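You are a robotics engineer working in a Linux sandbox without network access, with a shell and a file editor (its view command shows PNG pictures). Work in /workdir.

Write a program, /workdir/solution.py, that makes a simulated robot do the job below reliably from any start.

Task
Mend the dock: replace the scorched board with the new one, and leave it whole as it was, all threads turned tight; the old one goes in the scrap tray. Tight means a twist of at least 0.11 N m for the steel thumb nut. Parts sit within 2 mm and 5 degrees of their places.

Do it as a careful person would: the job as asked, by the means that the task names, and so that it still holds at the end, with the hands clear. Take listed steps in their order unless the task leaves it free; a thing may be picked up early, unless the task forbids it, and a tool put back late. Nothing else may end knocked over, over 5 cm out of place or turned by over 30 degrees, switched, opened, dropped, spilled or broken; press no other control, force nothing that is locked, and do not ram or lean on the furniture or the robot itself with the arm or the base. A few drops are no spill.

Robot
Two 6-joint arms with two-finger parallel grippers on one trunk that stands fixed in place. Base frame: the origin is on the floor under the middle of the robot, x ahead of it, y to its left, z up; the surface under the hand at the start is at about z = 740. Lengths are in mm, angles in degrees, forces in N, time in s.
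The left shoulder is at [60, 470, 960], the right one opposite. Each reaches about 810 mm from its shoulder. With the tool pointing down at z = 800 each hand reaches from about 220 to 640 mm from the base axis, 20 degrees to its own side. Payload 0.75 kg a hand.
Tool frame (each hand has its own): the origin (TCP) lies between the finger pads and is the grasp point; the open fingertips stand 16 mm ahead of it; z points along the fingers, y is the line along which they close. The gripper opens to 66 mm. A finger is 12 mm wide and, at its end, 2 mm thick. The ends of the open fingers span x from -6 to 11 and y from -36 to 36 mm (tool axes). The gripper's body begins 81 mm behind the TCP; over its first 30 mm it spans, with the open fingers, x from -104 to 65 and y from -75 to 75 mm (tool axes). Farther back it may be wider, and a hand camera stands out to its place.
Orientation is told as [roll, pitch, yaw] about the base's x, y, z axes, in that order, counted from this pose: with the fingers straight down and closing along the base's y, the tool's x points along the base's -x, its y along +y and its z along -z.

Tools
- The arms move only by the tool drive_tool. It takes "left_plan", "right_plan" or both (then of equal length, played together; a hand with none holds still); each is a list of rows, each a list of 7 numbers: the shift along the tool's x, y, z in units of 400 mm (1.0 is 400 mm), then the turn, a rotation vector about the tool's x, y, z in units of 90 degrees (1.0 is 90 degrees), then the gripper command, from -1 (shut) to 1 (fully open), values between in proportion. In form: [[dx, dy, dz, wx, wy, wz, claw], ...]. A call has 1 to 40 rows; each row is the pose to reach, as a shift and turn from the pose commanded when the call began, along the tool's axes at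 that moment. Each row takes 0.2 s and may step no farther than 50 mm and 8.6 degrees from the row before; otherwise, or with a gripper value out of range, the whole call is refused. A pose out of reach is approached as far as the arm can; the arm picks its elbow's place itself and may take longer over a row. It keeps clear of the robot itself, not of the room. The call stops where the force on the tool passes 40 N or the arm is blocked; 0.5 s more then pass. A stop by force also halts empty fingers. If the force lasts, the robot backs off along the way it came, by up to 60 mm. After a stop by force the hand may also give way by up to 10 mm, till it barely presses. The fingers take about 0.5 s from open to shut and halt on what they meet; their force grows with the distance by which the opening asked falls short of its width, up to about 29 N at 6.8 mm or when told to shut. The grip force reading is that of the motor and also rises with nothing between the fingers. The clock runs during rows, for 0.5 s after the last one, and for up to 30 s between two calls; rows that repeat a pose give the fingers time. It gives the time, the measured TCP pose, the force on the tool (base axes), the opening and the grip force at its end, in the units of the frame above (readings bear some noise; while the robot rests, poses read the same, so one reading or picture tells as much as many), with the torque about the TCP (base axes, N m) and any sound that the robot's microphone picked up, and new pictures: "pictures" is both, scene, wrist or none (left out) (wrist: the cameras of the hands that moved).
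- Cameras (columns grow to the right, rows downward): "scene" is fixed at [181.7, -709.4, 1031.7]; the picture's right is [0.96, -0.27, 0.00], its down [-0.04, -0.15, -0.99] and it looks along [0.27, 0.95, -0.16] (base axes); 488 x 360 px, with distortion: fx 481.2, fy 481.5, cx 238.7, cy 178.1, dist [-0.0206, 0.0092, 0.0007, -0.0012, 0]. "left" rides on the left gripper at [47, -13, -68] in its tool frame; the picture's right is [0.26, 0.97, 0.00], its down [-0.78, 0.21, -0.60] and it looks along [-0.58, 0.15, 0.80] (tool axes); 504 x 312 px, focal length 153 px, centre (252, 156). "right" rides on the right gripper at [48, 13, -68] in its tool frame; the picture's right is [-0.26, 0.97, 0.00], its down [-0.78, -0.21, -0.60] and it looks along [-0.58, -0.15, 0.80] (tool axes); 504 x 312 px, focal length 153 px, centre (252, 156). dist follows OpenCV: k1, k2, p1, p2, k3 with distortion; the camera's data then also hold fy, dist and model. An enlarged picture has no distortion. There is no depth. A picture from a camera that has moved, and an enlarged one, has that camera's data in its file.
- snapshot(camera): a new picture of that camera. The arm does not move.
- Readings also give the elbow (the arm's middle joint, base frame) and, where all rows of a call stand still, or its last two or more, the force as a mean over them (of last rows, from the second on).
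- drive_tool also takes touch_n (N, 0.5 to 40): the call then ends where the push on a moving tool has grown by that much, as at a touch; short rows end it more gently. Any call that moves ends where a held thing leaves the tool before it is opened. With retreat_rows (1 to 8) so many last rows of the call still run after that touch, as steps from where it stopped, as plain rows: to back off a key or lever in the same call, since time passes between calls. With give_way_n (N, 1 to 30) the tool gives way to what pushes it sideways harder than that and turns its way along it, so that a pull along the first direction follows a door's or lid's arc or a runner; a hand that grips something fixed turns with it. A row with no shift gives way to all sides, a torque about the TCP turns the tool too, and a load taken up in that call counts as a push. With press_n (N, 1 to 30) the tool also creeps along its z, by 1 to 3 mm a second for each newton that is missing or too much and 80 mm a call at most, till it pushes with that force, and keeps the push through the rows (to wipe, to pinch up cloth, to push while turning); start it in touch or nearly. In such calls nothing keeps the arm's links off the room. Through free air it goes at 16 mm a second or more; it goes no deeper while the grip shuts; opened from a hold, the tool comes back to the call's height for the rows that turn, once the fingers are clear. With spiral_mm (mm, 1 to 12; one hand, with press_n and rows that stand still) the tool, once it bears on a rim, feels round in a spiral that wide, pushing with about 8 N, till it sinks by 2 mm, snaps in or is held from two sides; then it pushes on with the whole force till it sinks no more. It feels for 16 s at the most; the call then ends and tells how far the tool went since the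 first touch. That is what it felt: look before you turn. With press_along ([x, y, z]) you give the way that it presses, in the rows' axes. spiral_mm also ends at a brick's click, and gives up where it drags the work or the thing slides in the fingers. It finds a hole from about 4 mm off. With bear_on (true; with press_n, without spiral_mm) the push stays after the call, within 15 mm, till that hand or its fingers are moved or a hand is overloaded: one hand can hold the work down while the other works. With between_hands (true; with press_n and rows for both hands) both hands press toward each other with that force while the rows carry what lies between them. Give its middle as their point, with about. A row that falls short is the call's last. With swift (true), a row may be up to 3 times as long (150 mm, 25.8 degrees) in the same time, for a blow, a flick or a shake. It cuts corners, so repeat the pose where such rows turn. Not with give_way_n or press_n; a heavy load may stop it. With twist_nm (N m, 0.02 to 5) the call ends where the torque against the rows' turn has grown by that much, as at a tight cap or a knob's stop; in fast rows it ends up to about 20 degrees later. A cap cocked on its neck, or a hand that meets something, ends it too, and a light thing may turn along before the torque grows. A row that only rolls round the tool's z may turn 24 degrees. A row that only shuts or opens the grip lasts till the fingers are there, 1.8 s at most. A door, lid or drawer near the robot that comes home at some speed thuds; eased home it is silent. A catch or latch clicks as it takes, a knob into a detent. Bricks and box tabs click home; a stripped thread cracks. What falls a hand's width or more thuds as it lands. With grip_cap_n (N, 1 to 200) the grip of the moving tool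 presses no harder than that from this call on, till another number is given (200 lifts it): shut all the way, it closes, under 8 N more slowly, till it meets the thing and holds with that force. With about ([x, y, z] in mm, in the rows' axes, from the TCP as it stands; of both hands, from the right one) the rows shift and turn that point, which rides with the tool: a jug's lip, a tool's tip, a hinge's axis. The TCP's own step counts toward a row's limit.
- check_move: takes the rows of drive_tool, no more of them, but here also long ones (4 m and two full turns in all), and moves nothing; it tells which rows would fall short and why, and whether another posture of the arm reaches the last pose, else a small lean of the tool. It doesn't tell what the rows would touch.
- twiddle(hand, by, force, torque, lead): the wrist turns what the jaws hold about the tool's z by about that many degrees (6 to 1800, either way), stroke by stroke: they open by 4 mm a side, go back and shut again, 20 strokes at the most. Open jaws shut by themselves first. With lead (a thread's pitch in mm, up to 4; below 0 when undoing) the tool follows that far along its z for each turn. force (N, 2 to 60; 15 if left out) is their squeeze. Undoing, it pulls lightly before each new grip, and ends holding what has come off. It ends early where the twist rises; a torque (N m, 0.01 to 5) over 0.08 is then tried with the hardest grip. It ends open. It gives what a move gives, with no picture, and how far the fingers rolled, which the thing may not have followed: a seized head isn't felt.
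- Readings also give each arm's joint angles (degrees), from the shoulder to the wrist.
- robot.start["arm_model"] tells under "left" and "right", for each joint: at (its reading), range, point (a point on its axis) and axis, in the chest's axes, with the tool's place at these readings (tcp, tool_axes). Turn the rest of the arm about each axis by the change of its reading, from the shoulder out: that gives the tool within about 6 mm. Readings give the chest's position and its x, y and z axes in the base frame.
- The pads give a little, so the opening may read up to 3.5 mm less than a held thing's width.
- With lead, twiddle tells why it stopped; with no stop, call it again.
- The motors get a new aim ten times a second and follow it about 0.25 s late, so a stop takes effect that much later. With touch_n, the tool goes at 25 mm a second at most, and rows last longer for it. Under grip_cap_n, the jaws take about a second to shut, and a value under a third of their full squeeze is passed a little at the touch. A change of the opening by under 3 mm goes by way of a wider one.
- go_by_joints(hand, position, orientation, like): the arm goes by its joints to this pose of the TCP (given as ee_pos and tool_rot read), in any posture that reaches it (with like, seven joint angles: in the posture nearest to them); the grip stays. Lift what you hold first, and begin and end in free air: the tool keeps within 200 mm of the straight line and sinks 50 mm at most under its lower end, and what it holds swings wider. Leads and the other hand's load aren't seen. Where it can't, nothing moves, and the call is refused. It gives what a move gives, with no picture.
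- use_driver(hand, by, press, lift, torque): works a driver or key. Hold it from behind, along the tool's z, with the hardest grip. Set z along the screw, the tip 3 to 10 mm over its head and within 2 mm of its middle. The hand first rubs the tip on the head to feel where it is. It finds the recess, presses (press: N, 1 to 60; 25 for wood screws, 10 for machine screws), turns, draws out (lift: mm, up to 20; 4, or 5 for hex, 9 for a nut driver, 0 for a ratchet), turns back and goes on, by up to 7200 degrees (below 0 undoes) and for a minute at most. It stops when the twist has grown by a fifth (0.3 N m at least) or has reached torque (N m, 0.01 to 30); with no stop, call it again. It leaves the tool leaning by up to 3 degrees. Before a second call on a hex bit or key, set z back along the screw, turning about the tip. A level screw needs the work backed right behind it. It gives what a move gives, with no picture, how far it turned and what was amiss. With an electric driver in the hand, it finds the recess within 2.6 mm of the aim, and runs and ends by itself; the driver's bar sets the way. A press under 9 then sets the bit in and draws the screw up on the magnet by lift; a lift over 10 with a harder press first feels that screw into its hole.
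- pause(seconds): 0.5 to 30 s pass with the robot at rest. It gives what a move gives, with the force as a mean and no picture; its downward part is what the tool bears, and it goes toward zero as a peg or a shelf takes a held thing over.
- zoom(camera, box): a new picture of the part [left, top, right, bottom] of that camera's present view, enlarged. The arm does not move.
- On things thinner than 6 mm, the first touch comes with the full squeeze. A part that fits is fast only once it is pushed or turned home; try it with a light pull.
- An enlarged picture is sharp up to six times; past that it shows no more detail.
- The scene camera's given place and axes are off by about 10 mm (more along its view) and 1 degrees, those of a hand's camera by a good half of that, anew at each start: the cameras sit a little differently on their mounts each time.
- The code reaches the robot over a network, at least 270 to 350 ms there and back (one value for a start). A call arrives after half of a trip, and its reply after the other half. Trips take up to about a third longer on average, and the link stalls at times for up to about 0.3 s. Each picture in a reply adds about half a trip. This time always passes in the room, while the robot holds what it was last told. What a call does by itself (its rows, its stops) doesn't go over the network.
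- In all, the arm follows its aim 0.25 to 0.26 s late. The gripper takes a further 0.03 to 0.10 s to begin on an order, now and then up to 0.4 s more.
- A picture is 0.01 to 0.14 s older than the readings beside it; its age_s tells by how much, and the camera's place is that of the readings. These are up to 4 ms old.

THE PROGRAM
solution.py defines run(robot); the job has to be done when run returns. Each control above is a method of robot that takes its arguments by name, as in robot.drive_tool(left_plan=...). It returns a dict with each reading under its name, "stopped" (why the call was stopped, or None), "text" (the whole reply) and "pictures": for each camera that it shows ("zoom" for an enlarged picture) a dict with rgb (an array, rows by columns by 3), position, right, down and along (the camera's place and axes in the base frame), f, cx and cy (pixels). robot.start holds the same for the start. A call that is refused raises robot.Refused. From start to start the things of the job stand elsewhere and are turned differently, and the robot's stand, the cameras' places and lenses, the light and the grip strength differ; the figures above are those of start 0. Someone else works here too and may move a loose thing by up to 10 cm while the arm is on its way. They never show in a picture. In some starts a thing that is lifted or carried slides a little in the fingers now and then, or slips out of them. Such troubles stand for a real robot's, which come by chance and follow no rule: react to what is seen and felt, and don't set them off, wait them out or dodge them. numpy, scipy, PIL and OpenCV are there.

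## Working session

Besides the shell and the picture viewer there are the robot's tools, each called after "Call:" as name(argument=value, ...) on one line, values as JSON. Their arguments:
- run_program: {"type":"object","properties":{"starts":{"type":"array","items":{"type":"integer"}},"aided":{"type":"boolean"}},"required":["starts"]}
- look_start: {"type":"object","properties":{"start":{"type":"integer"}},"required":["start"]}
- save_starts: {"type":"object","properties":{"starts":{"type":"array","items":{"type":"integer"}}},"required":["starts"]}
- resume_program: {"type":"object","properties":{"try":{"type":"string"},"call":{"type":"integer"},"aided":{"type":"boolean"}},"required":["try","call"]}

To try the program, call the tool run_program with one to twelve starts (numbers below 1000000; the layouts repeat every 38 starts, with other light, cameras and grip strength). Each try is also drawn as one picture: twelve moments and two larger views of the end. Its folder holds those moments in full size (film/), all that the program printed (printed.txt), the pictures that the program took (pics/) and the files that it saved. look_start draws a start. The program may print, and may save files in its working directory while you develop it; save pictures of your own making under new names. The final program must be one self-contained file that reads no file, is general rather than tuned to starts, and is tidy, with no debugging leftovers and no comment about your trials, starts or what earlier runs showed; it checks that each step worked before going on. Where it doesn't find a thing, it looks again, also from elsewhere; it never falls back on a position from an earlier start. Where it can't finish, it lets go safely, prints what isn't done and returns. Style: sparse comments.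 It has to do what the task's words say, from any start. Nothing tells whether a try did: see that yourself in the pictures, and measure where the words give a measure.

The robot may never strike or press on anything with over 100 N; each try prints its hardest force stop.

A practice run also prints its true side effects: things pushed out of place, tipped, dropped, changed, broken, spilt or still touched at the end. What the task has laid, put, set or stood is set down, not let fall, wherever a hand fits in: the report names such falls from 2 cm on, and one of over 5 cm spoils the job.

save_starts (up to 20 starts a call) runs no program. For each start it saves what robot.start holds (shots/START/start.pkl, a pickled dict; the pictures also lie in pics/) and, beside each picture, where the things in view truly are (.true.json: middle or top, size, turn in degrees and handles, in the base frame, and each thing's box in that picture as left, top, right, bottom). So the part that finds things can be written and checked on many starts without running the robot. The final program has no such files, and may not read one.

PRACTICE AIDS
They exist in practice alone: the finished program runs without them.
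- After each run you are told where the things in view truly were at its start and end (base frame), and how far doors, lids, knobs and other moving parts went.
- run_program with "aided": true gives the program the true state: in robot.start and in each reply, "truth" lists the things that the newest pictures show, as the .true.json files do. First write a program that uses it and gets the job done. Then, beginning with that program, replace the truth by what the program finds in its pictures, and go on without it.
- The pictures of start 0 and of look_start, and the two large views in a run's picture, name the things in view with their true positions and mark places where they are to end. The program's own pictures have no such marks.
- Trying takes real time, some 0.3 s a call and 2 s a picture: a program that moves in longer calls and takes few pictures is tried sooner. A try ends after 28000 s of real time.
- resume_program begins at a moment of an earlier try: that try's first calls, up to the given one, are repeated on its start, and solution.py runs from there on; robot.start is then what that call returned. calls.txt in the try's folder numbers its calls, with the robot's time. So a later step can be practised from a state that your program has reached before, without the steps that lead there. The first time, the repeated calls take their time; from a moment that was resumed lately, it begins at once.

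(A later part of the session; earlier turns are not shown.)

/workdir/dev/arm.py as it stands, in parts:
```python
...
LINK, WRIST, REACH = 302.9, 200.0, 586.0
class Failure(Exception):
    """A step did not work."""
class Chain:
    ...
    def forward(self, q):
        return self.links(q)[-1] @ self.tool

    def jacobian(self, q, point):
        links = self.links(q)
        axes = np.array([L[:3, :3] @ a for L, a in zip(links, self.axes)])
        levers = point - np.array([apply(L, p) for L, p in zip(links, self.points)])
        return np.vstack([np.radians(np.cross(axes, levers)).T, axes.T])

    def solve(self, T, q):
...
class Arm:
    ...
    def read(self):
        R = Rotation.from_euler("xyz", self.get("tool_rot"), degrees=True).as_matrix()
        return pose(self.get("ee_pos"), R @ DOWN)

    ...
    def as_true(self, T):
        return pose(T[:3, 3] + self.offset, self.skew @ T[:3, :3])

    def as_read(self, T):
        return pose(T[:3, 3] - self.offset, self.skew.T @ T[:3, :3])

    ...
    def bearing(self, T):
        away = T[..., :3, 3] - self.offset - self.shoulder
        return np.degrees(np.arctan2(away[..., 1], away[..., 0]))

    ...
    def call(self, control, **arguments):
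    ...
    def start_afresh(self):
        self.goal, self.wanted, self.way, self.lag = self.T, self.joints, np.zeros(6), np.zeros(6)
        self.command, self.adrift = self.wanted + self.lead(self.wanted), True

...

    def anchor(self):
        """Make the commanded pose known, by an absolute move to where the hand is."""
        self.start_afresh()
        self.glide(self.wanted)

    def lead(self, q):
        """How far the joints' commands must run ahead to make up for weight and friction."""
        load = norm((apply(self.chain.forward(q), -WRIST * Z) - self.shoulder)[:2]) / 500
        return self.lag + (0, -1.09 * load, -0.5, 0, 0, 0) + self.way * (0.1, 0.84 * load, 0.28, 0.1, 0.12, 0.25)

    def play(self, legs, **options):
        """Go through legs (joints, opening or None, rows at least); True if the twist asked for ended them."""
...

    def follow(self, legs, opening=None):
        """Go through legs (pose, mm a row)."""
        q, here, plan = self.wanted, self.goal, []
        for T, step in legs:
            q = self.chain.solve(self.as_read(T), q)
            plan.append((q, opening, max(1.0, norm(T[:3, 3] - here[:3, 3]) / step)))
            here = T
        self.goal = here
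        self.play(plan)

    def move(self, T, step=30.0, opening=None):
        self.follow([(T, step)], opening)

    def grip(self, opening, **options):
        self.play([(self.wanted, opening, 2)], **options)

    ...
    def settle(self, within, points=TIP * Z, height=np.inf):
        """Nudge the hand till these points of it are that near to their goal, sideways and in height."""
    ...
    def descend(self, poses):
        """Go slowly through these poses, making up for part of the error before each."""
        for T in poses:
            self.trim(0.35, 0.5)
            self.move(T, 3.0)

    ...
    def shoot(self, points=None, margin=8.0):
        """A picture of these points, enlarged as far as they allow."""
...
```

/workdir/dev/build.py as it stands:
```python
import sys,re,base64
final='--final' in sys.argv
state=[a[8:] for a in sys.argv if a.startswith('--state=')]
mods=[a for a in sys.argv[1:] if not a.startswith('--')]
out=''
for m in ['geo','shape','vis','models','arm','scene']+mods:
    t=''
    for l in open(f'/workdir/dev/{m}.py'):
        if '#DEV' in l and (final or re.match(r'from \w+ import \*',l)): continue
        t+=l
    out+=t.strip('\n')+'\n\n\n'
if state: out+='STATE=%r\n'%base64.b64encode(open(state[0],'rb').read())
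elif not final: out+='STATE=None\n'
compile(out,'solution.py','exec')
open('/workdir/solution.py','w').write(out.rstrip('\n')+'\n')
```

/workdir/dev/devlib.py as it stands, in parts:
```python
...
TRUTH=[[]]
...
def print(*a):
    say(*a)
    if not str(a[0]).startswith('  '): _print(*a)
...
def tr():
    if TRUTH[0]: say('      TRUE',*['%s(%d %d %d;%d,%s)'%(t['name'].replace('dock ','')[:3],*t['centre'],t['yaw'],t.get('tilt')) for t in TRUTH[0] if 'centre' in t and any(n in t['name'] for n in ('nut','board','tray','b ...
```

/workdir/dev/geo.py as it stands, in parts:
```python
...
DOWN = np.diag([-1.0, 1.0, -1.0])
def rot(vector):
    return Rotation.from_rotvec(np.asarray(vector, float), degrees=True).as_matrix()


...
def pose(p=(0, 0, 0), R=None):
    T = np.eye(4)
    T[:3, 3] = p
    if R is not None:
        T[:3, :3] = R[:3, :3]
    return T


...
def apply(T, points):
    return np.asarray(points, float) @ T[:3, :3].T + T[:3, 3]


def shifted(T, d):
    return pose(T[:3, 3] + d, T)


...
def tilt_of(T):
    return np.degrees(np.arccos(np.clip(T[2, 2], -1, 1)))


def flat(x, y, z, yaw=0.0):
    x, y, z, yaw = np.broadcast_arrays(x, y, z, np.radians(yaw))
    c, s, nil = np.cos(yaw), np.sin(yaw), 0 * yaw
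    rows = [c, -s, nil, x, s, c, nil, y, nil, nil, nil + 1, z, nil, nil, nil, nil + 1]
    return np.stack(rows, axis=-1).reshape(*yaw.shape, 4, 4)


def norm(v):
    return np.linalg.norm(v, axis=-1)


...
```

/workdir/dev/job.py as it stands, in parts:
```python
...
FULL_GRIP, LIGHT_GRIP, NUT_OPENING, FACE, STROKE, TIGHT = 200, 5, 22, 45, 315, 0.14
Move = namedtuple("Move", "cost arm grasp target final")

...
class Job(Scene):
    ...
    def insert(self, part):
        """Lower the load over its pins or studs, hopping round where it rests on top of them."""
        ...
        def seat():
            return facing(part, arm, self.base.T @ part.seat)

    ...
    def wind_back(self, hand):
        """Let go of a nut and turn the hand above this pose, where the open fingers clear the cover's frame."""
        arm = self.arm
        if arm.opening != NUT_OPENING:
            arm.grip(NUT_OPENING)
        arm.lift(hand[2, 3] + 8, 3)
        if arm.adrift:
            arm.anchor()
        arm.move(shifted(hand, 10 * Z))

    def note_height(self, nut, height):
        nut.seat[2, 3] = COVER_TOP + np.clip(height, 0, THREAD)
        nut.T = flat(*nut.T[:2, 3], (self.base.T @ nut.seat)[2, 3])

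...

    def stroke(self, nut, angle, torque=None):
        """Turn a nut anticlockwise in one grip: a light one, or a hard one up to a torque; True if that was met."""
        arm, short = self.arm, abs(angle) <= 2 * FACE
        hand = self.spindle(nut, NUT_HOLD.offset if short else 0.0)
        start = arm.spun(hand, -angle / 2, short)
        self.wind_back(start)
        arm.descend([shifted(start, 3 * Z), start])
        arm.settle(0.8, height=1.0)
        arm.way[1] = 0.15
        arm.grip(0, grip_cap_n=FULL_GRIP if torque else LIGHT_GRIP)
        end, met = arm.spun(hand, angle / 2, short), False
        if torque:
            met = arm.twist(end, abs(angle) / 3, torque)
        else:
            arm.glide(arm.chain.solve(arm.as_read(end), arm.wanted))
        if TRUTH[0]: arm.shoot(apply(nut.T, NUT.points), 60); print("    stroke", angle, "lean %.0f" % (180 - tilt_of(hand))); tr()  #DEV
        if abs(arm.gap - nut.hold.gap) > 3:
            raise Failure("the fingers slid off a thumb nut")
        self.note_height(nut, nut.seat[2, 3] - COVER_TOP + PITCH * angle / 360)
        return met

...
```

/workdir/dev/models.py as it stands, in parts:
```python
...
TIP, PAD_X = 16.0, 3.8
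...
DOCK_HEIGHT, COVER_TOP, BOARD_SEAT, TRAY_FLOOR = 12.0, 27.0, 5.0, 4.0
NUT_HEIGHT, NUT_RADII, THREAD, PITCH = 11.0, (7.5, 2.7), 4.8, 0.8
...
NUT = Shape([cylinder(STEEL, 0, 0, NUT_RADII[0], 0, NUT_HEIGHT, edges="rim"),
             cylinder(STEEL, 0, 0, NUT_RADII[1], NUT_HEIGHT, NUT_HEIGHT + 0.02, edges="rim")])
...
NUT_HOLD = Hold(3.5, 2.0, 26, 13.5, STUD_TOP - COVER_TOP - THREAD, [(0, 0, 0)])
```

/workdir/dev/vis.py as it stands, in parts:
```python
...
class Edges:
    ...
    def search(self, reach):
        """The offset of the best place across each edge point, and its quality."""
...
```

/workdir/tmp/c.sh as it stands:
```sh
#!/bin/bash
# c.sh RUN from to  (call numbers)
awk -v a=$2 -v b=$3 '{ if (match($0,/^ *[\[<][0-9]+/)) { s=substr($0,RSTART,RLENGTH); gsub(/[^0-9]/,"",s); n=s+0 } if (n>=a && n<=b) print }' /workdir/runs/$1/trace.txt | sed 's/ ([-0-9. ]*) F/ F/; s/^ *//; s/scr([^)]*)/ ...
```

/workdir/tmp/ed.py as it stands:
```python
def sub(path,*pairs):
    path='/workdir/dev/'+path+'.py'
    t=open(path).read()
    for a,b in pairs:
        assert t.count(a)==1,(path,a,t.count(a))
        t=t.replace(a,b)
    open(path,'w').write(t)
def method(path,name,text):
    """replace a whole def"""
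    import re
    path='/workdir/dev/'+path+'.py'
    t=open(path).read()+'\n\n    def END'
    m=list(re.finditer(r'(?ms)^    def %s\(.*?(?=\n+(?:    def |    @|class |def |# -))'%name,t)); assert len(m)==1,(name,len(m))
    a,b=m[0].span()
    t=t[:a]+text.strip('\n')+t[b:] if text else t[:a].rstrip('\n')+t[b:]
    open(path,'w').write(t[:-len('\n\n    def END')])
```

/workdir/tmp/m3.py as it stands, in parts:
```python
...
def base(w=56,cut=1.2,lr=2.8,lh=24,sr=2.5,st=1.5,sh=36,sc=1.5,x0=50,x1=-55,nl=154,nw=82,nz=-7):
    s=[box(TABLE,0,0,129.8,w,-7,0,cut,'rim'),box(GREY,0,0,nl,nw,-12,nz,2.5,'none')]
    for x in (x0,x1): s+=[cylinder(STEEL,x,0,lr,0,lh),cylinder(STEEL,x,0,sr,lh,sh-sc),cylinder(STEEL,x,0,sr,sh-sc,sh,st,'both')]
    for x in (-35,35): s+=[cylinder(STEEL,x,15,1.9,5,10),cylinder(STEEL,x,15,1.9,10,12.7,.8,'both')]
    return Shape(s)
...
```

Call:
run_program(starts=[9,19], aided=true)

```text
start 9: the program ran to its end; ended at 372 s after 278 calls; force stops 0; side effects: dock nut is still touched; picture: runs/038_start9/film.png
truly, at the start (base frame, mm): new board middle [320.0, 12.0, 748.0], turned 143.0 degrees; dock cover middle [480.0, -55.0, 768.0], turned -90.0 degrees; steel thumb nut middle [480.0, 0.0, 784.0], turned -90.0 degrees; steel thumb nut middle [480.0, -105.0, 784.0], turned -90.0 degrees; scrap tray top [609.0, 37.0, 744.0], turned -77.0 degrees; dock base middle [480.0, -55.0, 766.0], turned -90.0 degrees; scrap tray middle [609.0, 37.0, 750.0], turned -77.0 degrees
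truly, at the end (base frame, mm): new board middle [320.0, 12.0, 748.0], turned 143.0 degrees; dock cover middle [480.0, -55.0, 768.0], turned -90.0 degrees; steel thumb nut middle [480.0, 0.0, 785.0], turned -4.0 degrees; steel thumb nut middle [480.0, -105.0, 784.0], turned -90.0 degrees; scrap tray top [609.0, 37.0, 744.0], turned -77.0 degrees; dock base middle [480.0, -55.0, 766.0], turned -90.0 degrees; scrap tray middle [609.0, 37.0, 750.0], turned -77.0 degrees; dock leaflet middle [840.0, -95.0, 873.0], turned -97.0 degrees; middle frame middle [590.0, -580.0, 751.0], turned -92.0 degrees
Trying again: a move of the left arm was refused (it found no way there; nothing moved).
Trying again: a move of the left arm was refused (it found no way there; nothing moved).
Trying again: a move of the left arm was refused (it found no way there; nothing moved).
Trying again: a move of the left arm was refused (it found no way there; nothing moved).
Trying again: a move of the left arm was refused (it found no way there; nothing moved).
Trying again: a move of the left arm was refused (it found no way there; nothing moved).
Trying again: a move of the left arm was refused (it found no way there; nothing moved).
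Trying again: a move of the left arm was refused (it found no way there; nothing moved).
FAILED too many tries with the thumb nut failed

start 19: the program ran to its end; ended at 343 s after 254 calls; force stops 0; side effects: dock nut is still touched; picture: runs/038_start19/film.png
truly, at the start (base frame, mm): new board middle [470.0, -49.0, 748.0], turned 99.0 degrees; dock cover middle [530.0, 95.0, 768.0], turned -90.0 degrees; steel thumb nut middle [530.0, 150.0, 784.0], turned -90.0 degrees; steel thumb nut middle [530.0, 45.0, 784.0], turned -90.0 degrees; scrap tray top [403.0, 148.0, 744.0], turned -130.0 degrees; scrap tray middle [403.0, 148.0, 750.0], turned -130.0 degrees; dock base middle [530.0, 95.0, 766.0], turned -90.0 degrees
truly, at the end (base frame, mm): new board middle [470.0, -49.0, 748.0], turned 99.0 degrees; dock cover middle [530.0, 95.0, 768.0], turned -90.0 degrees; steel thumb nut middle [530.0, 150.0, 784.0], turned -90.0 degrees; steel thumb nut middle [529.0, 45.0, 785.0], turned 4.0 degrees; scrap tray top [403.0, 148.0, 744.0], turned -130.0 degrees; dock base middle [530.0, 95.0, 766.0], turned -90.0 degrees; scrap tray middle [403.0, 148.0, 750.0], turned -130.0 degrees; dock leaflet middle [783.0, -9.0, 873.0], turned -90.0 degrees; middle frame middle [640.0, -430.0, 751.0], turned -92.0 degrees
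Trying again: a move of the left arm was refused (it found no way there; nothing moved).
Trying again: a move of the left arm was refused (it found no way there; nothing moved).
Trying again: a move of the left arm was refused (it found no way there; nothing moved).
Trying again: a move of the left arm was refused (it found no way there; nothing moved).
Trying again: a move of the left arm was refused (it found no way there; nothing moved).
Trying again: a move of the left arm was refused (it found no way there; nothing moved).
Trying again: a move of the left arm was refused (it found no way there; nothing moved).
Trying again: a move of the left arm was refused (it found no way there; nothing moved).
FAILED too many tries with the thumb nut failed
```

```bash
cd /workdir; tmp/c.sh 038_start9 43 96; tmp/c.sh 038_start19 55 86
```

```text
[43] 59.1 l (524.5 18.8 833.8) e(1.8 0.2 -2.8) F(-3.8 4.1 1.1) Tz 0.03 q7 -3.2 gap 22.3
<44> FITTED_COVER 0.88 0.89 at (483.7 -51.8 750.0) -90.5 tilt 0.7 moved (2.9 3.8 -2.0) (0.6 -0.3 0.7)
[45] 61.4 l (484.4 1.3 824.1) e(-0.0 -0.0 -1.7) F(9.4 -10.5 -1.1) Tz -0.01 q7 1.6 gap 22.3
[46] 63.0 l (485.8 2.3 813.1) e(1.4 1.0 -0.6) F(1.2 -0.6 1.5) Tz 0.01 q7 2.5 gap 22.3
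<47> FITTED_COVER 0.94 0.87 at (482.6 -54.1 752.4) -90.9 tilt 0.2 moved (-0.7 -1.3 0.4) (-0.2 0.1 -0.4)
[48] 65.1 l (483.4 2.9 806.4) e(-0.8 2.5 -3.4) F(-1.5 2.3 1.2) Tz 0.03 q7 2.3 gap 22.3
[49] 66.3 l (484.5 1.2 805.8) e(0.3 0.8 0.1) F(1.2 -2.2 1.2) Tz 0.04 q7 2.4 gap 22.3
<50> NUT 0.97 0.95 at (483.4 1.0 778.9) -90.9 tilt 0.0 moved (-0.1 -0.2 -0.1) (0.0 0.0 0.0)
[51] 68.2 l (484.3 1.3 804.5) e(0.2 1.0 -0.3) F(0.8 -1.8 1.6) Tz 0.01 q7 2.4 gap 22.3
[52] 69.7 l (484.4 -0.8 797.2) e(0.3 -1.0 1.5) F(1.1 -0.3 1.9) Tz 0.0 q7 2.4 gap 22.3
[53] 71.0 l (483.9 -0.3 791.2) e(-0.2 -0.5 -0.5) F(-0.3 0.7 2.1) Tz 0.0 q7 2.4 gap 22.3
[54] 72.1 l (483.3 0.3 790.6) e(-0.8 0.1 -4.9) F(5.4 -8.0 -0.9) Tz -0.03 q7 2.4 gap 22.3
[55] 73.5 l (483.2 -0.3 797.8) e(-0.9 -0.6 -2.1) F(4.7 -4.3 -2.4) Tz 0.02 q7 2.4 gap 22.3
[56] 74.8 l (487.2 0.1 795.7) e(2.4 1.6 1.5) F(7.0 -7.1 -0.6) Tz 0.0 q7 -25.0 gap 22.3
[57] 76.4 l (485.4 -0.7 788.7) e(0.5 0.8 1.5) F(0.2 -1.0 2.4) Tz 0.02 q7 -25.1 gap 22.3
[58] 77.5 l (484.9 -0.9 783.9) e(0.1 0.6 -0.3) F(0.3 0.0 2.4) Tz 0.0 q7 -25.1 gap 22.3
[59] 78.8 l (483.5 -1.1 782.9) e(-1.3 0.3 -1.3) F(2.1 -3.0 0.8) Tz -0.02 q7 -24.8 gap 13.0
[60] 82.8 l (486.3 -1.7 787.4) e(-0.5 0.9 -0.3) F(-3.1 4.2 -1.7) Tz -0.01 q7 29.6 gap 12.8
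stroke 45 lean 17
TRUE new(320 12 748;143,0) cov(480 -55 769;-90,0) ste(480 0 785;-48,0) ste(481 -105 785;-90,0) bas(480 -55 767;-90,0) 
[62] 85.1 l (485.3 -3.7 787.7) e(-1.5 -1.1 -0.1) F(-1.1 0.1 0.9) Tz -0.01 q7 30.2 gap 21.8
[63] 86.5 l (485.1 -3.2 792.3) e(-1.7 -0.6 -3.0) F(0.6 -0.6 -2.9) Tz -0.03 q7 29.9 gap 21.8
[64] 88.3 l (484.5 -2.2 792.8) e(-0.4 -0.7 -1.4) F(8.9 -9.6 -2.2) Tz 0.01 q7 -24.6 gap 21.8
[65] 89.8 l (482.9 -2.0 784.9) e(-1.9 -0.5 -2.3) F(-4.1 4.0 1.5) Tz 0.04 q7 -25.2 gap 21.8
[66] 90.9 l (483.4 -2.2 783.9) e(-1.5 -0.8 -0.3) F(2.0 -1.6 1.6) Tz -0.01 q7 -25.2 gap 21.8
[67] 92.0 l (482.4 -1.1 780.7) e(-2.4 0.3 -3.5) F(6.8 -7.6 0.9) Tz -0.02 q7 -25.0 gap 21.8
[68] 93.2 l (482.1 -0.7 780.6) e(-2.8 0.7 -3.6) F(5.4 -5.6 -2.4) Tz 0.02 q7 -25.0 gap 21.8
[69] 94.3 l (483.4 -1.0 782.1) e(-1.5 0.4 -2.1) F(1.9 -2.0 -3.6) Tz 0.02 q7 -25.0 gap 21.8
[70] 95.5 l (484.2 -0.3 782.5) e(-0.7 1.1 -1.7) F(0.6 -0.2 -2.8) Tz -0.05 q7 -25.0 gap 21.8
[71] 96.5 l (484.5 -0.6 783.2) e(-0.4 0.8 -1.0) F(0.7 -0.9 -2.5) Tz -0.03 q7 -25.0 gap 21.8
[72] 97.7 l (486.4 -2.5 787.3) e(1.5 -1.0 3.1) F(1.5 -2.1 -2.0) Tz 0.01 q7 -25.1 gap 21.8
[73] 98.8 l (487.0 -3.4 787.8) e(2.2 -2.0 3.6) F(-4.4 5.4 1.5) Tz 0.03 q7 -25.2 gap 21.8
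[74] 99.9 l (485.8 -1.7 784.1) e(0.9 -0.2 -0.1) F(2.3 -3.6 0.7) Tz 0.03 q7 -25.2 gap 21.8
[75] 101.0 l (485.8 -2.0 788.5) e(0.9 -0.6 4.3) F(-5.4 5.6 -0.5) Tz -0.02 q7 -25.2 gap 21.8
[76] 102.2 l (485.8 -1.9 786.0) e(1.0 -0.5 1.8) F(-0.6 1.9 1.2) Tz 0.0 q7 -24.8 gap 21.8
[77] 103.3 l (485.7 -1.8 785.7) e(0.9 -0.4 1.5) F(-1.6 1.9 0.9) Tz 0.01 q7 -24.8 gap 21.8
[78] 104.6 l (485.1 0.4 783.9) e(0.2 1.9 -0.3) F(-6.2 8.1 1.4) Tz 0.01 q7 -24.8 gap 21.8
[79] 106.0 l (484.0 -0.6 784.1) e(-0.8 0.9 -0.1) F(-0.4 1.6 0.0) Tz -0.02 q7 -25.4 gap 13.0
[80] 110.0 l (485.6 -1.0 787.4) e(-1.1 1.6 -0.4) F(-3.1 6.5 -1.8) Tz -0.08 q7 29.5 gap 12.8
stroke 45 lean 17
TRUE new(320 12 748;143,0) cov(480 -55 769;-90,0) ste(480 0 785;-4,0) ste(481 -105 785;-90,0) bas(480 -55 767;-90,0) 
[82] 112.2 l (485.8 -1.2 787.5) e(-1.0 1.4 -0.3) F(-2.0 3.3 -0.6) Tz 0.05 q7 30.1 gap 21.8
[83] 113.5 l (485.9 -1.9 792.3) e(-0.9 0.7 -2.9) F(4.3 -4.1 -3.0) Tz 0.0 q7 30.3 gap 21.8
[84] 116.2 l (485.1 0.1 798.9) e(1.3 -0.3 5.2) F(-3.6 4.1 0.1) Tz 0.02 q7 -155.3 gap 21.8
[85] 117.7 l (485.1 0.1 786.4) e(1.2 -0.3 -0.3) F(-0.6 -0.5 2.5) Tz 0.02 q7 -155.5 gap 21.8
[86] 118.9 l (484.5 0.4 782.9) e(0.7 -0.0 -0.8) F(0.7 -1.7 1.1) Tz 0.03 q7 -155.4 gap 21.8
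[87] 120.7 l (483.2 1.2 781.0) e(-0.6 0.8 -2.8) F(0.3 -1.2 0.0) Tz 0.02 q7 -155.3 gap 13.9
Trying again: a move of the left arm was refused (it found no way there; nothing moved).
TRUE new(320 12 748;143,0) cov(480 -55 768;-90,0) ste(479 0 785;-4,0) ste(480 -105 784;-90,0) bas(480 -55 767;-90,0) 
STATE 87 0 120.7
TRUE new(320 12 748;143,0) cov(480 -55 768;-90,0) ste(479 0 785;-4,0) ste(480 -105 784;-90,0) bas(480 -55 767;-90,0) 
[88] 122.5 l (484.8 2.2 781.3) e(1.5 1.0 0.3) F(0.9 0.3 0.1) Tz -0.03 q7 -155.3 gap 26.0
[89] 125.0 l (485.0 0.8 815.2) e(1.8 -0.4 -0.8) F(6.1 -5.5 -2.0) Tz -0.02 q7 -155.4 gap 26.0
[90] 126.1 l (485.0 0.7 815.5) e(0.0 -0.1 0.3) F(2.2 -1.0 0.7) Tz 0.0 q7 -155.4 gap 26.0
plan cover right cost 2.8 lean 12 [ 358. -160.  740.] -90 True
plan thumb nut left cost 4.5 lean 14 [406.  96. 740.] -48 True
[91] 128.8 l (523.7 21.8 833.6) e(-0.4 1.6 -3.0) F(-2.3 2.3 0.4) Tz 0.0 q7 -3.0 gap 22.0
<92> FITTED_COVER 0.95 0.94 at (483.1 -52.6 751.8) -90.7 tilt 0.5 moved (0.5 1.2 -0.2) (0.4 -0.3 0.2)
[93] 131.0 l (482.3 0.3 824.3) e(-1.8 -0.6 -1.6) F(7.4 -9.1 -1.5) Tz 0.0 q7 2.4 gap 22.0
[94] 132.6 l (482.5 0.1 814.0) e(-1.5 -0.8 0.1) F(0.8 -0.2 2.2) Tz 0.0 q7 2.5 gap 22.0
<95> FITTED_COVER 0.94 0.86 at (482.1 -55.0 751.9) -91.0 tilt 0.4 moved (-0.5 -1.7 -0.1) (-0.4 0.2 -0.3)
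[96] 134.6 l (481.6 1.6 804.1) e(-2.5 2.0 -5.7) F(-6.2 7.2 1.3) Tz 0.0 q7 2.5 gap 22.0
[55] 73.0 l (531.7 44.8 791.7) e(0.5 0.4 -0.0) F(2.2 -1.3 1.0) Tz -0.01 q7 5.4 gap 22.4
[56] 74.3 l (531.1 45.4 793.5) e(-0.2 1.0 -3.7) F(-0.7 1.1 -2.8) Tz 0.02 q7 5.5 gap 22.4
[57] 75.4 l (531.4 44.5 798.6) e(0.2 0.1 -2.1) F(5.0 -4.7 -3.3) Tz 0.0 q7 5.7 gap 22.4
[58] 76.6 l (532.3 41.7 794.4) e(-0.8 -0.6 -1.8) F(-7.9 6.4 0.7) Tz 0.02 q7 -21.5 gap 22.4
[59] 78.2 l (533.6 39.4 792.0) e(0.4 -2.9 2.8) F(-1.2 0.9 2.2) Tz -0.05 q7 -22.0 gap 22.4
[60] 79.4 l (533.7 39.4 789.0) e(0.6 -2.9 2.8) F(2.2 -2.9 2.1) Tz 0.0 q7 -22.3 gap 22.4
[61] 80.5 l (533.6 39.6 788.5) e(0.5 -2.7 2.3) F(1.3 -1.3 1.1) Tz 0.02 q7 -22.3 gap 22.4
[62] 81.5 l (532.9 41.3 787.7) e(-0.2 -1.1 1.5) F(-2.5 2.6 1.7) Tz 0.01 q7 -22.2 gap 22.4
[63] 82.6 l (532.9 41.5 787.5) e(-0.2 -0.8 1.3) F(-3.8 2.7 0.9) Tz 0.0 q7 -22.2 gap 22.4
[64] 83.8 l (532.3 42.0 785.8) e(-0.9 -0.3 -0.4) F(0.0 0.8 1.8) Tz -0.01 q7 -22.2 gap 22.4
[65] 85.0 l (532.5 42.9 785.8) e(-0.7 0.6 -0.4) F(-5.7 4.4 -0.7) Tz 0.02 q7 -22.3 gap 22.4
[66] 86.0 l (533.1 42.6 786.8) e(-0.1 0.3 0.6) F(-6.2 6.0 -0.4) Tz 0.01 q7 -22.3 gap 22.4
[67] 87.3 l (533.3 42.1 786.9) e(0.1 -0.2 0.7) F(-2.1 1.9 2.6) Tz -0.03 q7 -22.7 gap 12.8
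[68] 91.3 l (534.7 44.2 786.3) e(1.1 1.4 0.5) F(-2.7 2.3 -0.1) Tz -0.01 q7 32.9 gap 12.8
stroke 45 lean 16
TRUE new(470 -49 748;99,0) cov(530 95 769;-90,0) ste(529 150 784;-90,0) ste(530 45 785;-42,0) bas(530 95 767;-90,0) 
[70] 93.4 l (534.6 44.2 785.7) e(1.0 1.4 -0.1) F(-1.6 2.6 -0.8) Tz 0.01 q7 33.4 gap 21.8
[71] 94.9 l (533.8 45.9 791.7) e(0.3 3.1 -5.7) F(-0.3 -0.8 -4.7) Tz -0.02 q7 33.4 gap 21.8
[72] 96.2 l (534.0 45.5 797.7) e(0.5 2.7 -5.2) F(2.6 -1.6 -3.4) Tz -0.03 q7 33.4 gap 21.8
[73] 97.9 l (534.9 43.6 795.8) e(1.7 1.3 -0.4) F(1.9 -1.2 2.1) Tz -0.04 q7 -21.8 gap 21.8
[74] 99.5 l (531.5 44.9 783.9) e(-1.7 2.6 -5.4) F(-8.5 6.4 0.6) Tz 0.02 q7 -22.4 gap 21.8
[75] 100.7 l (532.8 43.8 782.9) e(-0.4 1.5 -3.3) F(4.0 -2.7 1.0) Tz 0.0 q7 -22.6 gap 21.8
[76] 101.8 l (532.6 43.9 782.8) e(-0.6 1.5 -3.5) F(0.7 -1.2 -1.8) Tz 0.0 q7 -22.2 gap 21.8
[77] 102.9 l (533.0 43.5 783.3) e(-0.2 1.2 -2.9) F(1.3 -0.4 -3.0) Tz -0.01 q7 -22.2 gap 21.8
[78] 103.9 l (533.4 43.4 783.9) e(0.2 1.1 -2.3) F(1.5 -0.2 -2.6) Tz 0.05 q7 -22.2 gap 21.8
[79] 105.2 l (533.6 43.2 784.7) e(0.5 0.9 -1.5) F(4.6 -4.3 -2.5) Tz 0.03 q7 -22.5 gap 21.8
[80] 106.3 l (533.6 42.8 786.1) e(0.5 0.5 -0.1) F(9.2 -6.6 -2.2) Tz -0.01 q7 -22.4 gap 21.8
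[81] 107.6 l (533.2 41.9 786.6) e(0.1 -0.4 0.4) F(7.4 -6.0 2.6) Tz -0.06 q7 -22.4 gap 12.8
[82] 111.5 l (534.5 44.4 787.3) e(1.0 1.6 1.5) F(1.3 -1.2 0.3) Tz -0.01 q7 33.2 gap 12.8
stroke 45 lean 16
TRUE new(470 -49 748;99,0) cov(530 95 769;-90,1) ste(530 150 785;-90,1) ste(530 45 786;4,1) bas(530 95 767;-90,1) 
[84] 113.7 l (532.7 41.0 787.7) e(-0.8 -1.7 1.9) F(-0.3 0.0 -0.2) Tz 0.01 q7 33.3 gap 21.8
[85] 115.1 l (533.2 42.1 794.2) e(-0.4 -0.7 1.1) F(0.4 -0.1 -3.6) Tz -0.02 q7 33.3 gap 21.8
[86] 117.8 l (530.9 41.7 797.8) e(-0.0 -2.7 4.0) F(9.8 -9.2 -2.3) Tz 0.02 q7 -152.0 gap 21.8
```

```bash
cd /workdir/tmp; cat > e.py <<'EOF'
from ed import *
method('arm','glide','')
method('arm','anchor','''
    def anchor(self):
        """Make the commanded pose known, by an absolute move to where the hand is."""
        self.start_afresh()
        T = self.chain.forward(self.command)
        angles = Rotation.from_matrix(T[:3, :3] @ DOWN).as_euler("xyz", degrees=True)
        self.call("go_by_joints", hand=self.name, position=T[:3, 3].tolist(), orientation=angles.tolist(),
                  like=np.insert(self.command, 2, 0).tolist())
        self.adrift = False
''')
method('arm','twist','')
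method('arm','spun','''
    def arc(self, T, point, angles, plumb):
        """Poses turned round a point of the hand by waist and wrist alone, about the plumb line or the hand's axis."""
        T, used = self.as_read(T), [0, 3, 5]
        middle, pivot = self.chain.solve(T, self.wanted), apply(T, point)
        J = self.chain.jacobian(middle, pivot)
        rates = np.linalg.lstsq(np.vstack([J[:3], self.skew @ J[3:]])[:, used], np.r_[0, 0, 0, Z], rcond=None)[0]
        for angle in angles:
            q = middle.copy()
            q[used] += angle * (rates if plumb else self.side * Z)
            q[[0, 4]] += np.linalg.solve(J[:2, [0, 4]], (pivot - apply(self.chain.forward(q), point))[:2])
            yield self.as_true(self.chain.forward(q))
''')
sub('arm',('def follow(self, legs, opening=None):','def follow(self, legs, opening=None, **options):'),
('''        self.goal = here
        self.play(plan)''','''        self.goal = here
        return self.play(plan, **options)'''))
method('job','spindle','''
    def spindle(self, nut):
        """The pose of the hand that turns a nut, leaning no more than keeps the elbow bent."""
        arm, height = self.arm, COVER_TOP + 3.5 + 0.4 * (nut.seat[2, 3] - COVER_TOP)
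        tips = flat(*nut.T[:2, 3], self.base.T[2, 3] + height, arm.bearing(nut.T))
        for lean in range(30):
            hand = tips @ pose(4 * Z, rot(-lean * Y) @ DOWN) @ pose(-PINCH)
            if norm(apply(arm.as_read(hand), -WRIST * Z) - arm.shoulder) < 564 + lean:
                break
        return hand
''')
method('job','stroke','''
    def stroke(self, nut, angle, torque=None):
        """Turn a nut anticlockwise in one grip: a light one, or a hard one up to a torque; True if that was met."""
        arm = self.arm
        start, *arc = arm.arc(self.spindle(nut), PINCH, np.linspace(-angle / 2, angle / 2, 17), abs(angle) <= 2 * FACE)
        self.wind_back(start)
        arm.descend([shifted(start, 3 * Z), start])
        arm.settle(2.0, height=2.0)
        arm.way[1] = 0.15
        arm.grip(0, grip_cap_n=FULL_GRIP if torque else LIGHT_GRIP)
        met = arm.follow([(T, 30) for T in arc], **({"twist_nm": torque} if torque else {}))
        if TRUTH[0]: arm.shoot(apply(nut.T, NUT.points), 60); print("    stroke", angle, "lean %.0f" % (180 - tilt_of(start))); tr()  #DEV
        if abs(arm.gap - nut.hold.gap) > 3:
            raise Failure("the fingers slid off a thumb nut")
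        self.note_height(nut, nut.seat[2, 3] - COVER_TOP + PITCH * angle / 360)
        return met
''')
sub('job',('Move = namedtuple','PINCH = np.array([NUT_HOLD.offset, 0, TIP - 4])\nMove = namedtuple'),
('''        if arm.adrift:
            arm.anchor()
        arm.move(shifted(hand, 10 * Z))''','''        arm.move(shifted(hand, 10 * Z))'''))
EOF
python3 e.py; cd ../dev; python3 build.py devlib job e21
```

```text
(no output)
```

Call:
run_program(starts=[9,19], aided=true)

```text
start 9: the program ran to its end; ended at 521 s after 318 calls; force stops 0; side effects: none; picture: runs/039_start9/film.png
truly, at the start (base frame, mm): new board middle [320.0, 12.0, 748.0], turned 143.0 degrees; dock cover middle [480.0, -55.0, 768.0], turned -90.0 degrees; steel thumb nut middle [480.0, 0.0, 784.0], turned -90.0 degrees; steel thumb nut middle [480.0, -105.0, 784.0], turned -90.0 degrees; scrap tray top [609.0, 37.0, 744.0], turned -77.0 degrees; dock base middle [480.0, -55.0, 766.0], turned -90.0 degrees; scrap tray middle [609.0, 37.0, 750.0], turned -77.0 degrees
truly, at the end (base frame, mm): new board middle [320.0, 12.0, 748.0], turned 143.0 degrees; dock cover middle [480.0, -55.0, 768.0], turned -91.0 degrees; steel thumb nut middle [481.0, 0.0, 784.0], turned -96.0 degrees; steel thumb nut middle [479.0, -105.0, 784.0], turned -90.0 degrees; scrap tray top [609.0, 37.0, 744.0], turned -77.0 degrees; dock base middle [480.0, -55.0, 766.0], turned -91.0 degrees; scrap tray middle [609.0, 37.0, 750.0], turned -77.0 degrees; dock leaflet middle [840.0, -95.0, 873.0], turned -97.0 degrees

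start 19: the program ran to its end; ended at 578 s after 369 calls; force stops 0; side effects: none; picture: runs/039_start19/film.png
truly, at the start (base frame, mm): new board middle [470.0, -49.0, 748.0], turned 99.0 degrees; dock cover middle [530.0, 95.0, 768.0], turned -90.0 degrees; steel thumb nut middle [530.0, 150.0, 784.0], turned -90.0 degrees; steel thumb nut middle [530.0, 45.0, 784.0], turned -90.0 degrees; scrap tray top [403.0, 148.0, 744.0], turned -130.0 degrees; scrap tray middle [403.0, 148.0, 750.0], turned -130.0 degrees; dock base middle [530.0, 95.0, 766.0], turned -90.0 degrees
truly, at the end (base frame, mm): new board middle [470.0, -49.0, 748.0], turned 99.0 degrees; dock cover middle [530.0, 95.0, 768.0], turned -91.0 degrees; steel thumb nut middle [531.0, 150.0, 784.0], turned -90.0 degrees; steel thumb nut middle [530.0, 45.0, 784.0], turned -96.0 degrees; scrap tray top [403.0, 148.0, 744.0], turned -130.0 degrees; dock base middle [530.0, 95.0, 766.0], turned -91.0 degrees; scrap tray middle [403.0, 148.0, 750.0], turned -130.0 degrees; dock leaflet middle [783.0, -9.0, 873.0], turned -90.0 degrees; middle frame middle [640.0, -430.0, 751.0], turned -92.0 degrees
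Trying again: the thumb nut does not sit in the fingers.
Trying again: the thumb nut was not where it had been.
Trying again: the thumb nut was not where it had been.
```

```bash
cd /workdir; cat > tmp/s.py <<'EOF'
import sys,re
for r in sys.argv[1:]:
    L=open(f'/workdir/runs/{r}/trace.txt').read().split('\n'); print('==',r)
    for i,l in enumerate(L):
        l=l.strip()
        if l.startswith('stroke'):
            g=lambda s:re.search(r'e\([^)]*\)',s)[0]
            t=re.findall(r'(?:cov|ste)\([^)]*\)',L[i+1]); p=L[i-1].split()
            t=[x for x in t if x.startswith('cov') or abs(float(x.split()[1])-float(p[4]))<20]
            print(p[0],p[1],l[7:],g(L[i-2]),g(L[i-1]),re.search(r'Tz.*',L[i-1])[0][:44].replace('stopped in ',''),*t)
        elif re.match('gauge|risen|Trying|rests|FAIL|touch',l): print(l[:120])
EOF
python3 tmp/s.py 039_start9 039_start19
```

```text
== 039_start9
[61] 86.9 45 lean 17 e(-0.4 0.0 -0.0) e(-0.2 -0.4 0.2) Tz -0.04 q7 -27.4 gap 13.0 cov(480 -55 769;-90,0) ste(481 -1 785;-44,0)
[70] 102.0 45 lean 17 e(-0.9 0.2 -1.8) e(0.1 -0.3 0.3) Tz -0.04 q7 -27.3 gap 12.8 cov(481 -55 770;-90,1) ste(481 0 787;3,1)
[78] 117.4 315 lean 15 e(-0.7 -0.2 -1.2) e(-0.3 1.2 1.0) Tz 0.01 q7 -157.3 gap 14.2 cov(480 -55 768;-90,0) ste(480 0 785;-41,0)
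[87] 135.4 315 lean 15 e(-0.4 0.1 -1.6) e(-0.6 0.3 2.3) Tz -0.05 q7 -157.4 gap 14.2 cov(481 -55 769;-90,0) ste(481 0 786;-87,0)
[95] 151.8 315 lean 15 e(-0.7 -1.1 -0.4) e(-0.6 0.3 1.3) Tz 0.02 q7 -157.4 gap 14.2 cov(480 -55 769;-90,0) ste(481 0 788;-131,0)
[103] 168.2 315 lean 15 e(-0.6 -0.6 -1.8) e(-1.8 0.2 -1.5) Tz 0.01 q7 -157.3 gap 14.2 cov(480 -55 769;-90,1) ste(479 0 788;-177,1)
[111] 183.7 315 lean 15 e(-0.3 -0.9 -2.3) e(-1.0 -0.1 0.5) Tz 0.01 q7 -157.4 gap 14.3 cov(480 -55 768;-90,0) ste(480 0 788;139,0)
[120] 203.4 315 lean 15 e(0.0 -0.1 -1.4) e(-0.6 1.2 -0.4) Tz -0.03 q7 -157.3 gap 14.4 cov(480 -55 768;-90,0) ste(480 0 789;94,0)
[128] 219.0 135 lean 16 e(1.2 0.5 -1.3) e(-0.6 0.9 -1.6) Tz -0.02 q7 -67.4 gap 14.6 cov(480 -55 769;-90,0) ste(479 0 789;-132,0)
gauge 4.1 of 4.7
[144] 241.7 90 lean 21 e(0.3 1.0 -0.6) e(0.3 0.9 0.5) Tz 0.05 q7 -55.3 gap 13.4 cov(480 -56 768;-90,0) ste(481 -1 793;-65,4)
risen [-0.24  0.11 -0.74]
touch at -0.3
rests at [[1.6, 1.1, -1.0]] [0. 0. 0.]
[220] 348.0 -90 lean 21 e(0.2 -1.5 -1.1) e(-1.8 1.1 -0.3) Tz 0.02 q7 55.2 gap 13.6 cov(479 -55 771;-90,2) ste(479 -1 794;-152,2)
[228] 362.6 -315 lean 15 e(0.4 0.8 0.1) e(-1.0 0.7 0.1) Tz 0.0 q7 157.4 gap 14.2 cov(479 -56 770;-90,2) ste(478 -1 790;-85,2)
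[236] 378.7 -315 lean 15 e(-0.7 0.8 -1.0) e(-0.7 0.8 -1.5) Tz 0.05 q7 157.2 gap 14.2 cov(479 -56 769;-90,1) ste(479 -1 788;-40,1)
[244] 394.9 -315 lean 15 e(-1.4 0.5 -2.6) e(-0.3 0.0 0.9) Tz 0.03 q7 157.4 gap 14.2 cov(480 -56 769;-90,1) ste(480 -1 788;4,1)
[254] 412.8 -315 lean 15 e(-0.9 0.4 -2.4) e(-0.3 0.8 -0.5) Tz -0.03 q7 157.4 gap 14.2 cov(479 -56 768;-90,0) ste(479 -1 786;48,0)
[262] 428.4 -315 lean 15 e(-0.8 0.9 -2.0) e(-0.9 0.6 -0.8) Tz 0.02 q7 157.0 gap 14.2 cov(479 -56 769;-90,1) ste(479 -1 786;95,1)
[271] 445.2 -315 lean 15 e(-0.5 0.8 -1.6) e(0.2 0.6 0.7) Tz -0.01 q7 157.2 gap 14.2 cov(480 -55 768;-90,0) ste(480 0 785;140,0)
[279] 460.3 -180 lean 15 e(-1.0 0.9 -0.5) e(-1.2 1.3 3.0) Tz 0.02 q7 89.9 gap 14.9 cov(480 -55 770;-91,1) ste(481 -1 787;-18,1)
gauge -0.5 of 0.0
[291] 478.3 -45 lean 17 e(-0.9 0.8 -2.1) e(-0.7 -0.0 1.1) Tz 0.03 q7 27.3 gap 13.6 cov(480 -55 770;-91,1) ste(480 -1 787;-62,1)
[300] 496.0 -45 lean 17 e(0.0 1.3 -0.0) e(0.2 0.7 0.5) Tz -0.05 q7 23.8 gap 12.8 row 16  cov(480 -55 768;-90,0) ste(480 0 784;-82,0)
[309] 510.6 -45 lean 17 e(-0.4 0.5 0.6) e(-1.7 2.0 0.6) Tz 0.0 q7 -9.4 gap 13.0 row 7 (ri cov(480 -55 768;-91,0) ste(481 0 784;-96,0)
gauge -0.5 of 0.0
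== 039_start19
[61] 83.6 45 lean 17 e(-0.3 1.2 -1.5) e(-1.5 0.7 -1.0) Tz -0.01 q7 32.7 gap 12.8 cov(529 95 769;-90,1) ste(529 45 786;-43,1)
[70] 98.7 45 lean 17 e(-0.0 1.4 -1.2) e(-0.7 -0.1 -2.2) Tz 0.0 q7 32.8 gap 12.8 cov(529 95 769;-90,0) ste(530 45 785;4,0)
[79] 114.5 315 lean 15 e(-0.6 0.7 -1.1) e(0.9 1.0 -1.4) Tz -0.05 q7 162.7 gap 14.1 cov(530 96 768;-90,0) ste(530 46 785;-40,0)
[88] 132.0 315 lean 15 e(0.6 -0.3 -0.7) e(0.7 -0.2 -0.0) Tz -0.01 q7 162.8 gap 14.1 cov(529 95 768;-90,0) ste(529 45 786;-85,0)
[96] 148.3 315 lean 15 e(-1.1 0.5 -1.4) e(0.6 0.7 -0.4) Tz 0.0 q7 163.1 gap 14.1 cov(529 96 768;-90,0) ste(529 46 787;-130,0)
[105] 165.5 315 lean 15 e(-1.1 0.7 -2.2) e(0.5 -0.2 0.9) Tz -0.03 q7 162.7 gap 14.1 cov(529 96 769;-90,0) ste(529 46 788;-175,0)
[114] 183.0 315 lean 15 e(0.8 -0.5 -2.2) e(0.8 -0.1 -1.6) Tz 0.01 q7 162.7 gap 14.4 cov(529 95 768;-90,0) ste(529 45 788;140,0)
[122] 198.8 315 lean 15 e(-0.6 -0.2 -2.3) e(0.6 -0.2 -0.4) Tz -0.02 q7 162.7 gap 14.4 cov(529 95 768;-90,0) ste(529 45 789;95,0)
[130] 213.7 135 lean 16 e(0.8 -0.4 -1.7) e(-0.6 -1.0 -0.1) Tz -0.05 q7 72.5 gap 15.0 cov(529 96 768;-90,0) ste(529 46 789;-132,0)
gauge 4.3 of 4.7
[143] 232.9 90 lean 20 e(1.5 2.2 -0.9) e(-0.4 -0.8 1.3) Tz -0.05 q7 60.7 gap 13.4 cov(530 95 768;-90,0) ste(531 45 796;-64,5)
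risen [-0.4  -1.75  1.28]
Trying again: the thumb nut does not sit in the fingers.
touch at 1.2
Trying again: the thumb nut was not where it had been.
Trying again: the thumb nut was not where it had been.
touch at 0.7
rests at [[-0.2, 0.2, -0.4]] [0. 0. 0.]
[268] 399.7 -90 lean 22 e(0.8 -0.3 -0.2) e(-0.6 0.3 -2.4) Tz 0.04 q7 -49.9 gap 13.4 cov(528 96 770;-90,2) ste(528 46 790;-151,2)
[276] 414.1 -315 lean 15 e(0.8 -0.6 1.7) e(0.7 -0.3 -0.0) Tz 0.02 q7 -152.2 gap 14.1 cov(530 95 769;-90,0) ste(529 45 788;-84,0)
[285] 430.6 -315 lean 15 e(0.7 1.8 0.6) e(0.3 0.4 2.0) Tz 0.01 q7 -151.8 gap 14.1 cov(530 95 768;-90,0) ste(530 45 788;-38,0)
[294] 447.7 -315 lean 15 e(-0.2 1.7 -2.3) e(0.7 0.2 1.1) Tz 0.0 q7 -151.7 gap 14.1 cov(530 95 768;-90,0) ste(530 45 787;6,0)
[303] 465.0 -315 lean 15 e(-0.2 2.2 -2.2) e(0.1 0.2 -0.4) Tz 0.03 q7 -152.0 gap 14.4 cov(530 95 768;-90,0) ste(530 45 786;50,0)
[312] 482.3 -315 lean 15 e(0.9 1.2 -1.5) e(0.5 0.6 0.5) Tz 0.04 q7 -152.2 gap 14.1 cov(530 95 768;-90,0) ste(530 45 786;96,0)
[321] 499.3 -315 lean 15 e(0.1 1.4 -0.5) e(0.3 0.6 0.6) Tz 0.02 q7 -152.0 gap 14.1 cov(531 95 768;-90,0) ste(530 45 785;141,0)
[330] 515.2 -180 lean 15 e(1.1 -0.2 -0.4) e(1.7 1.6 0.8) Tz 0.04 q7 -84.3 gap 15.0 cov(530 95 768;-90,0) ste(530 45 785;-16,0)
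gauge -0.1 of 0.0
[342] 532.7 -45 lean 18 e(-0.2 0.0 -0.2) e(0.6 -0.1 -0.0) Tz 0.04 q7 -22.1 gap 13.4 cov(530 95 769;-91,0) ste(529 45 785;-60,0)
[351] 549.8 -45 lean 18 e(-0.5 0.4 -1.7) e(0.8 0.2 -1.7) Tz -0.02 q7 -20.6 gap 12.8 row 16 cov(530 95 769;-91,0) ste(529 45 785;-82,0)
[360] 567.0 -45 lean 18 e(0.6 -0.5 1.4) e(1.0 -0.6 2.5) Tz 0.02 q7 -22.3 gap 13.4 cov(530 95 769;-91,0) ste(529 45 785;-96,0)
gauge -0.2 of 0.0
```

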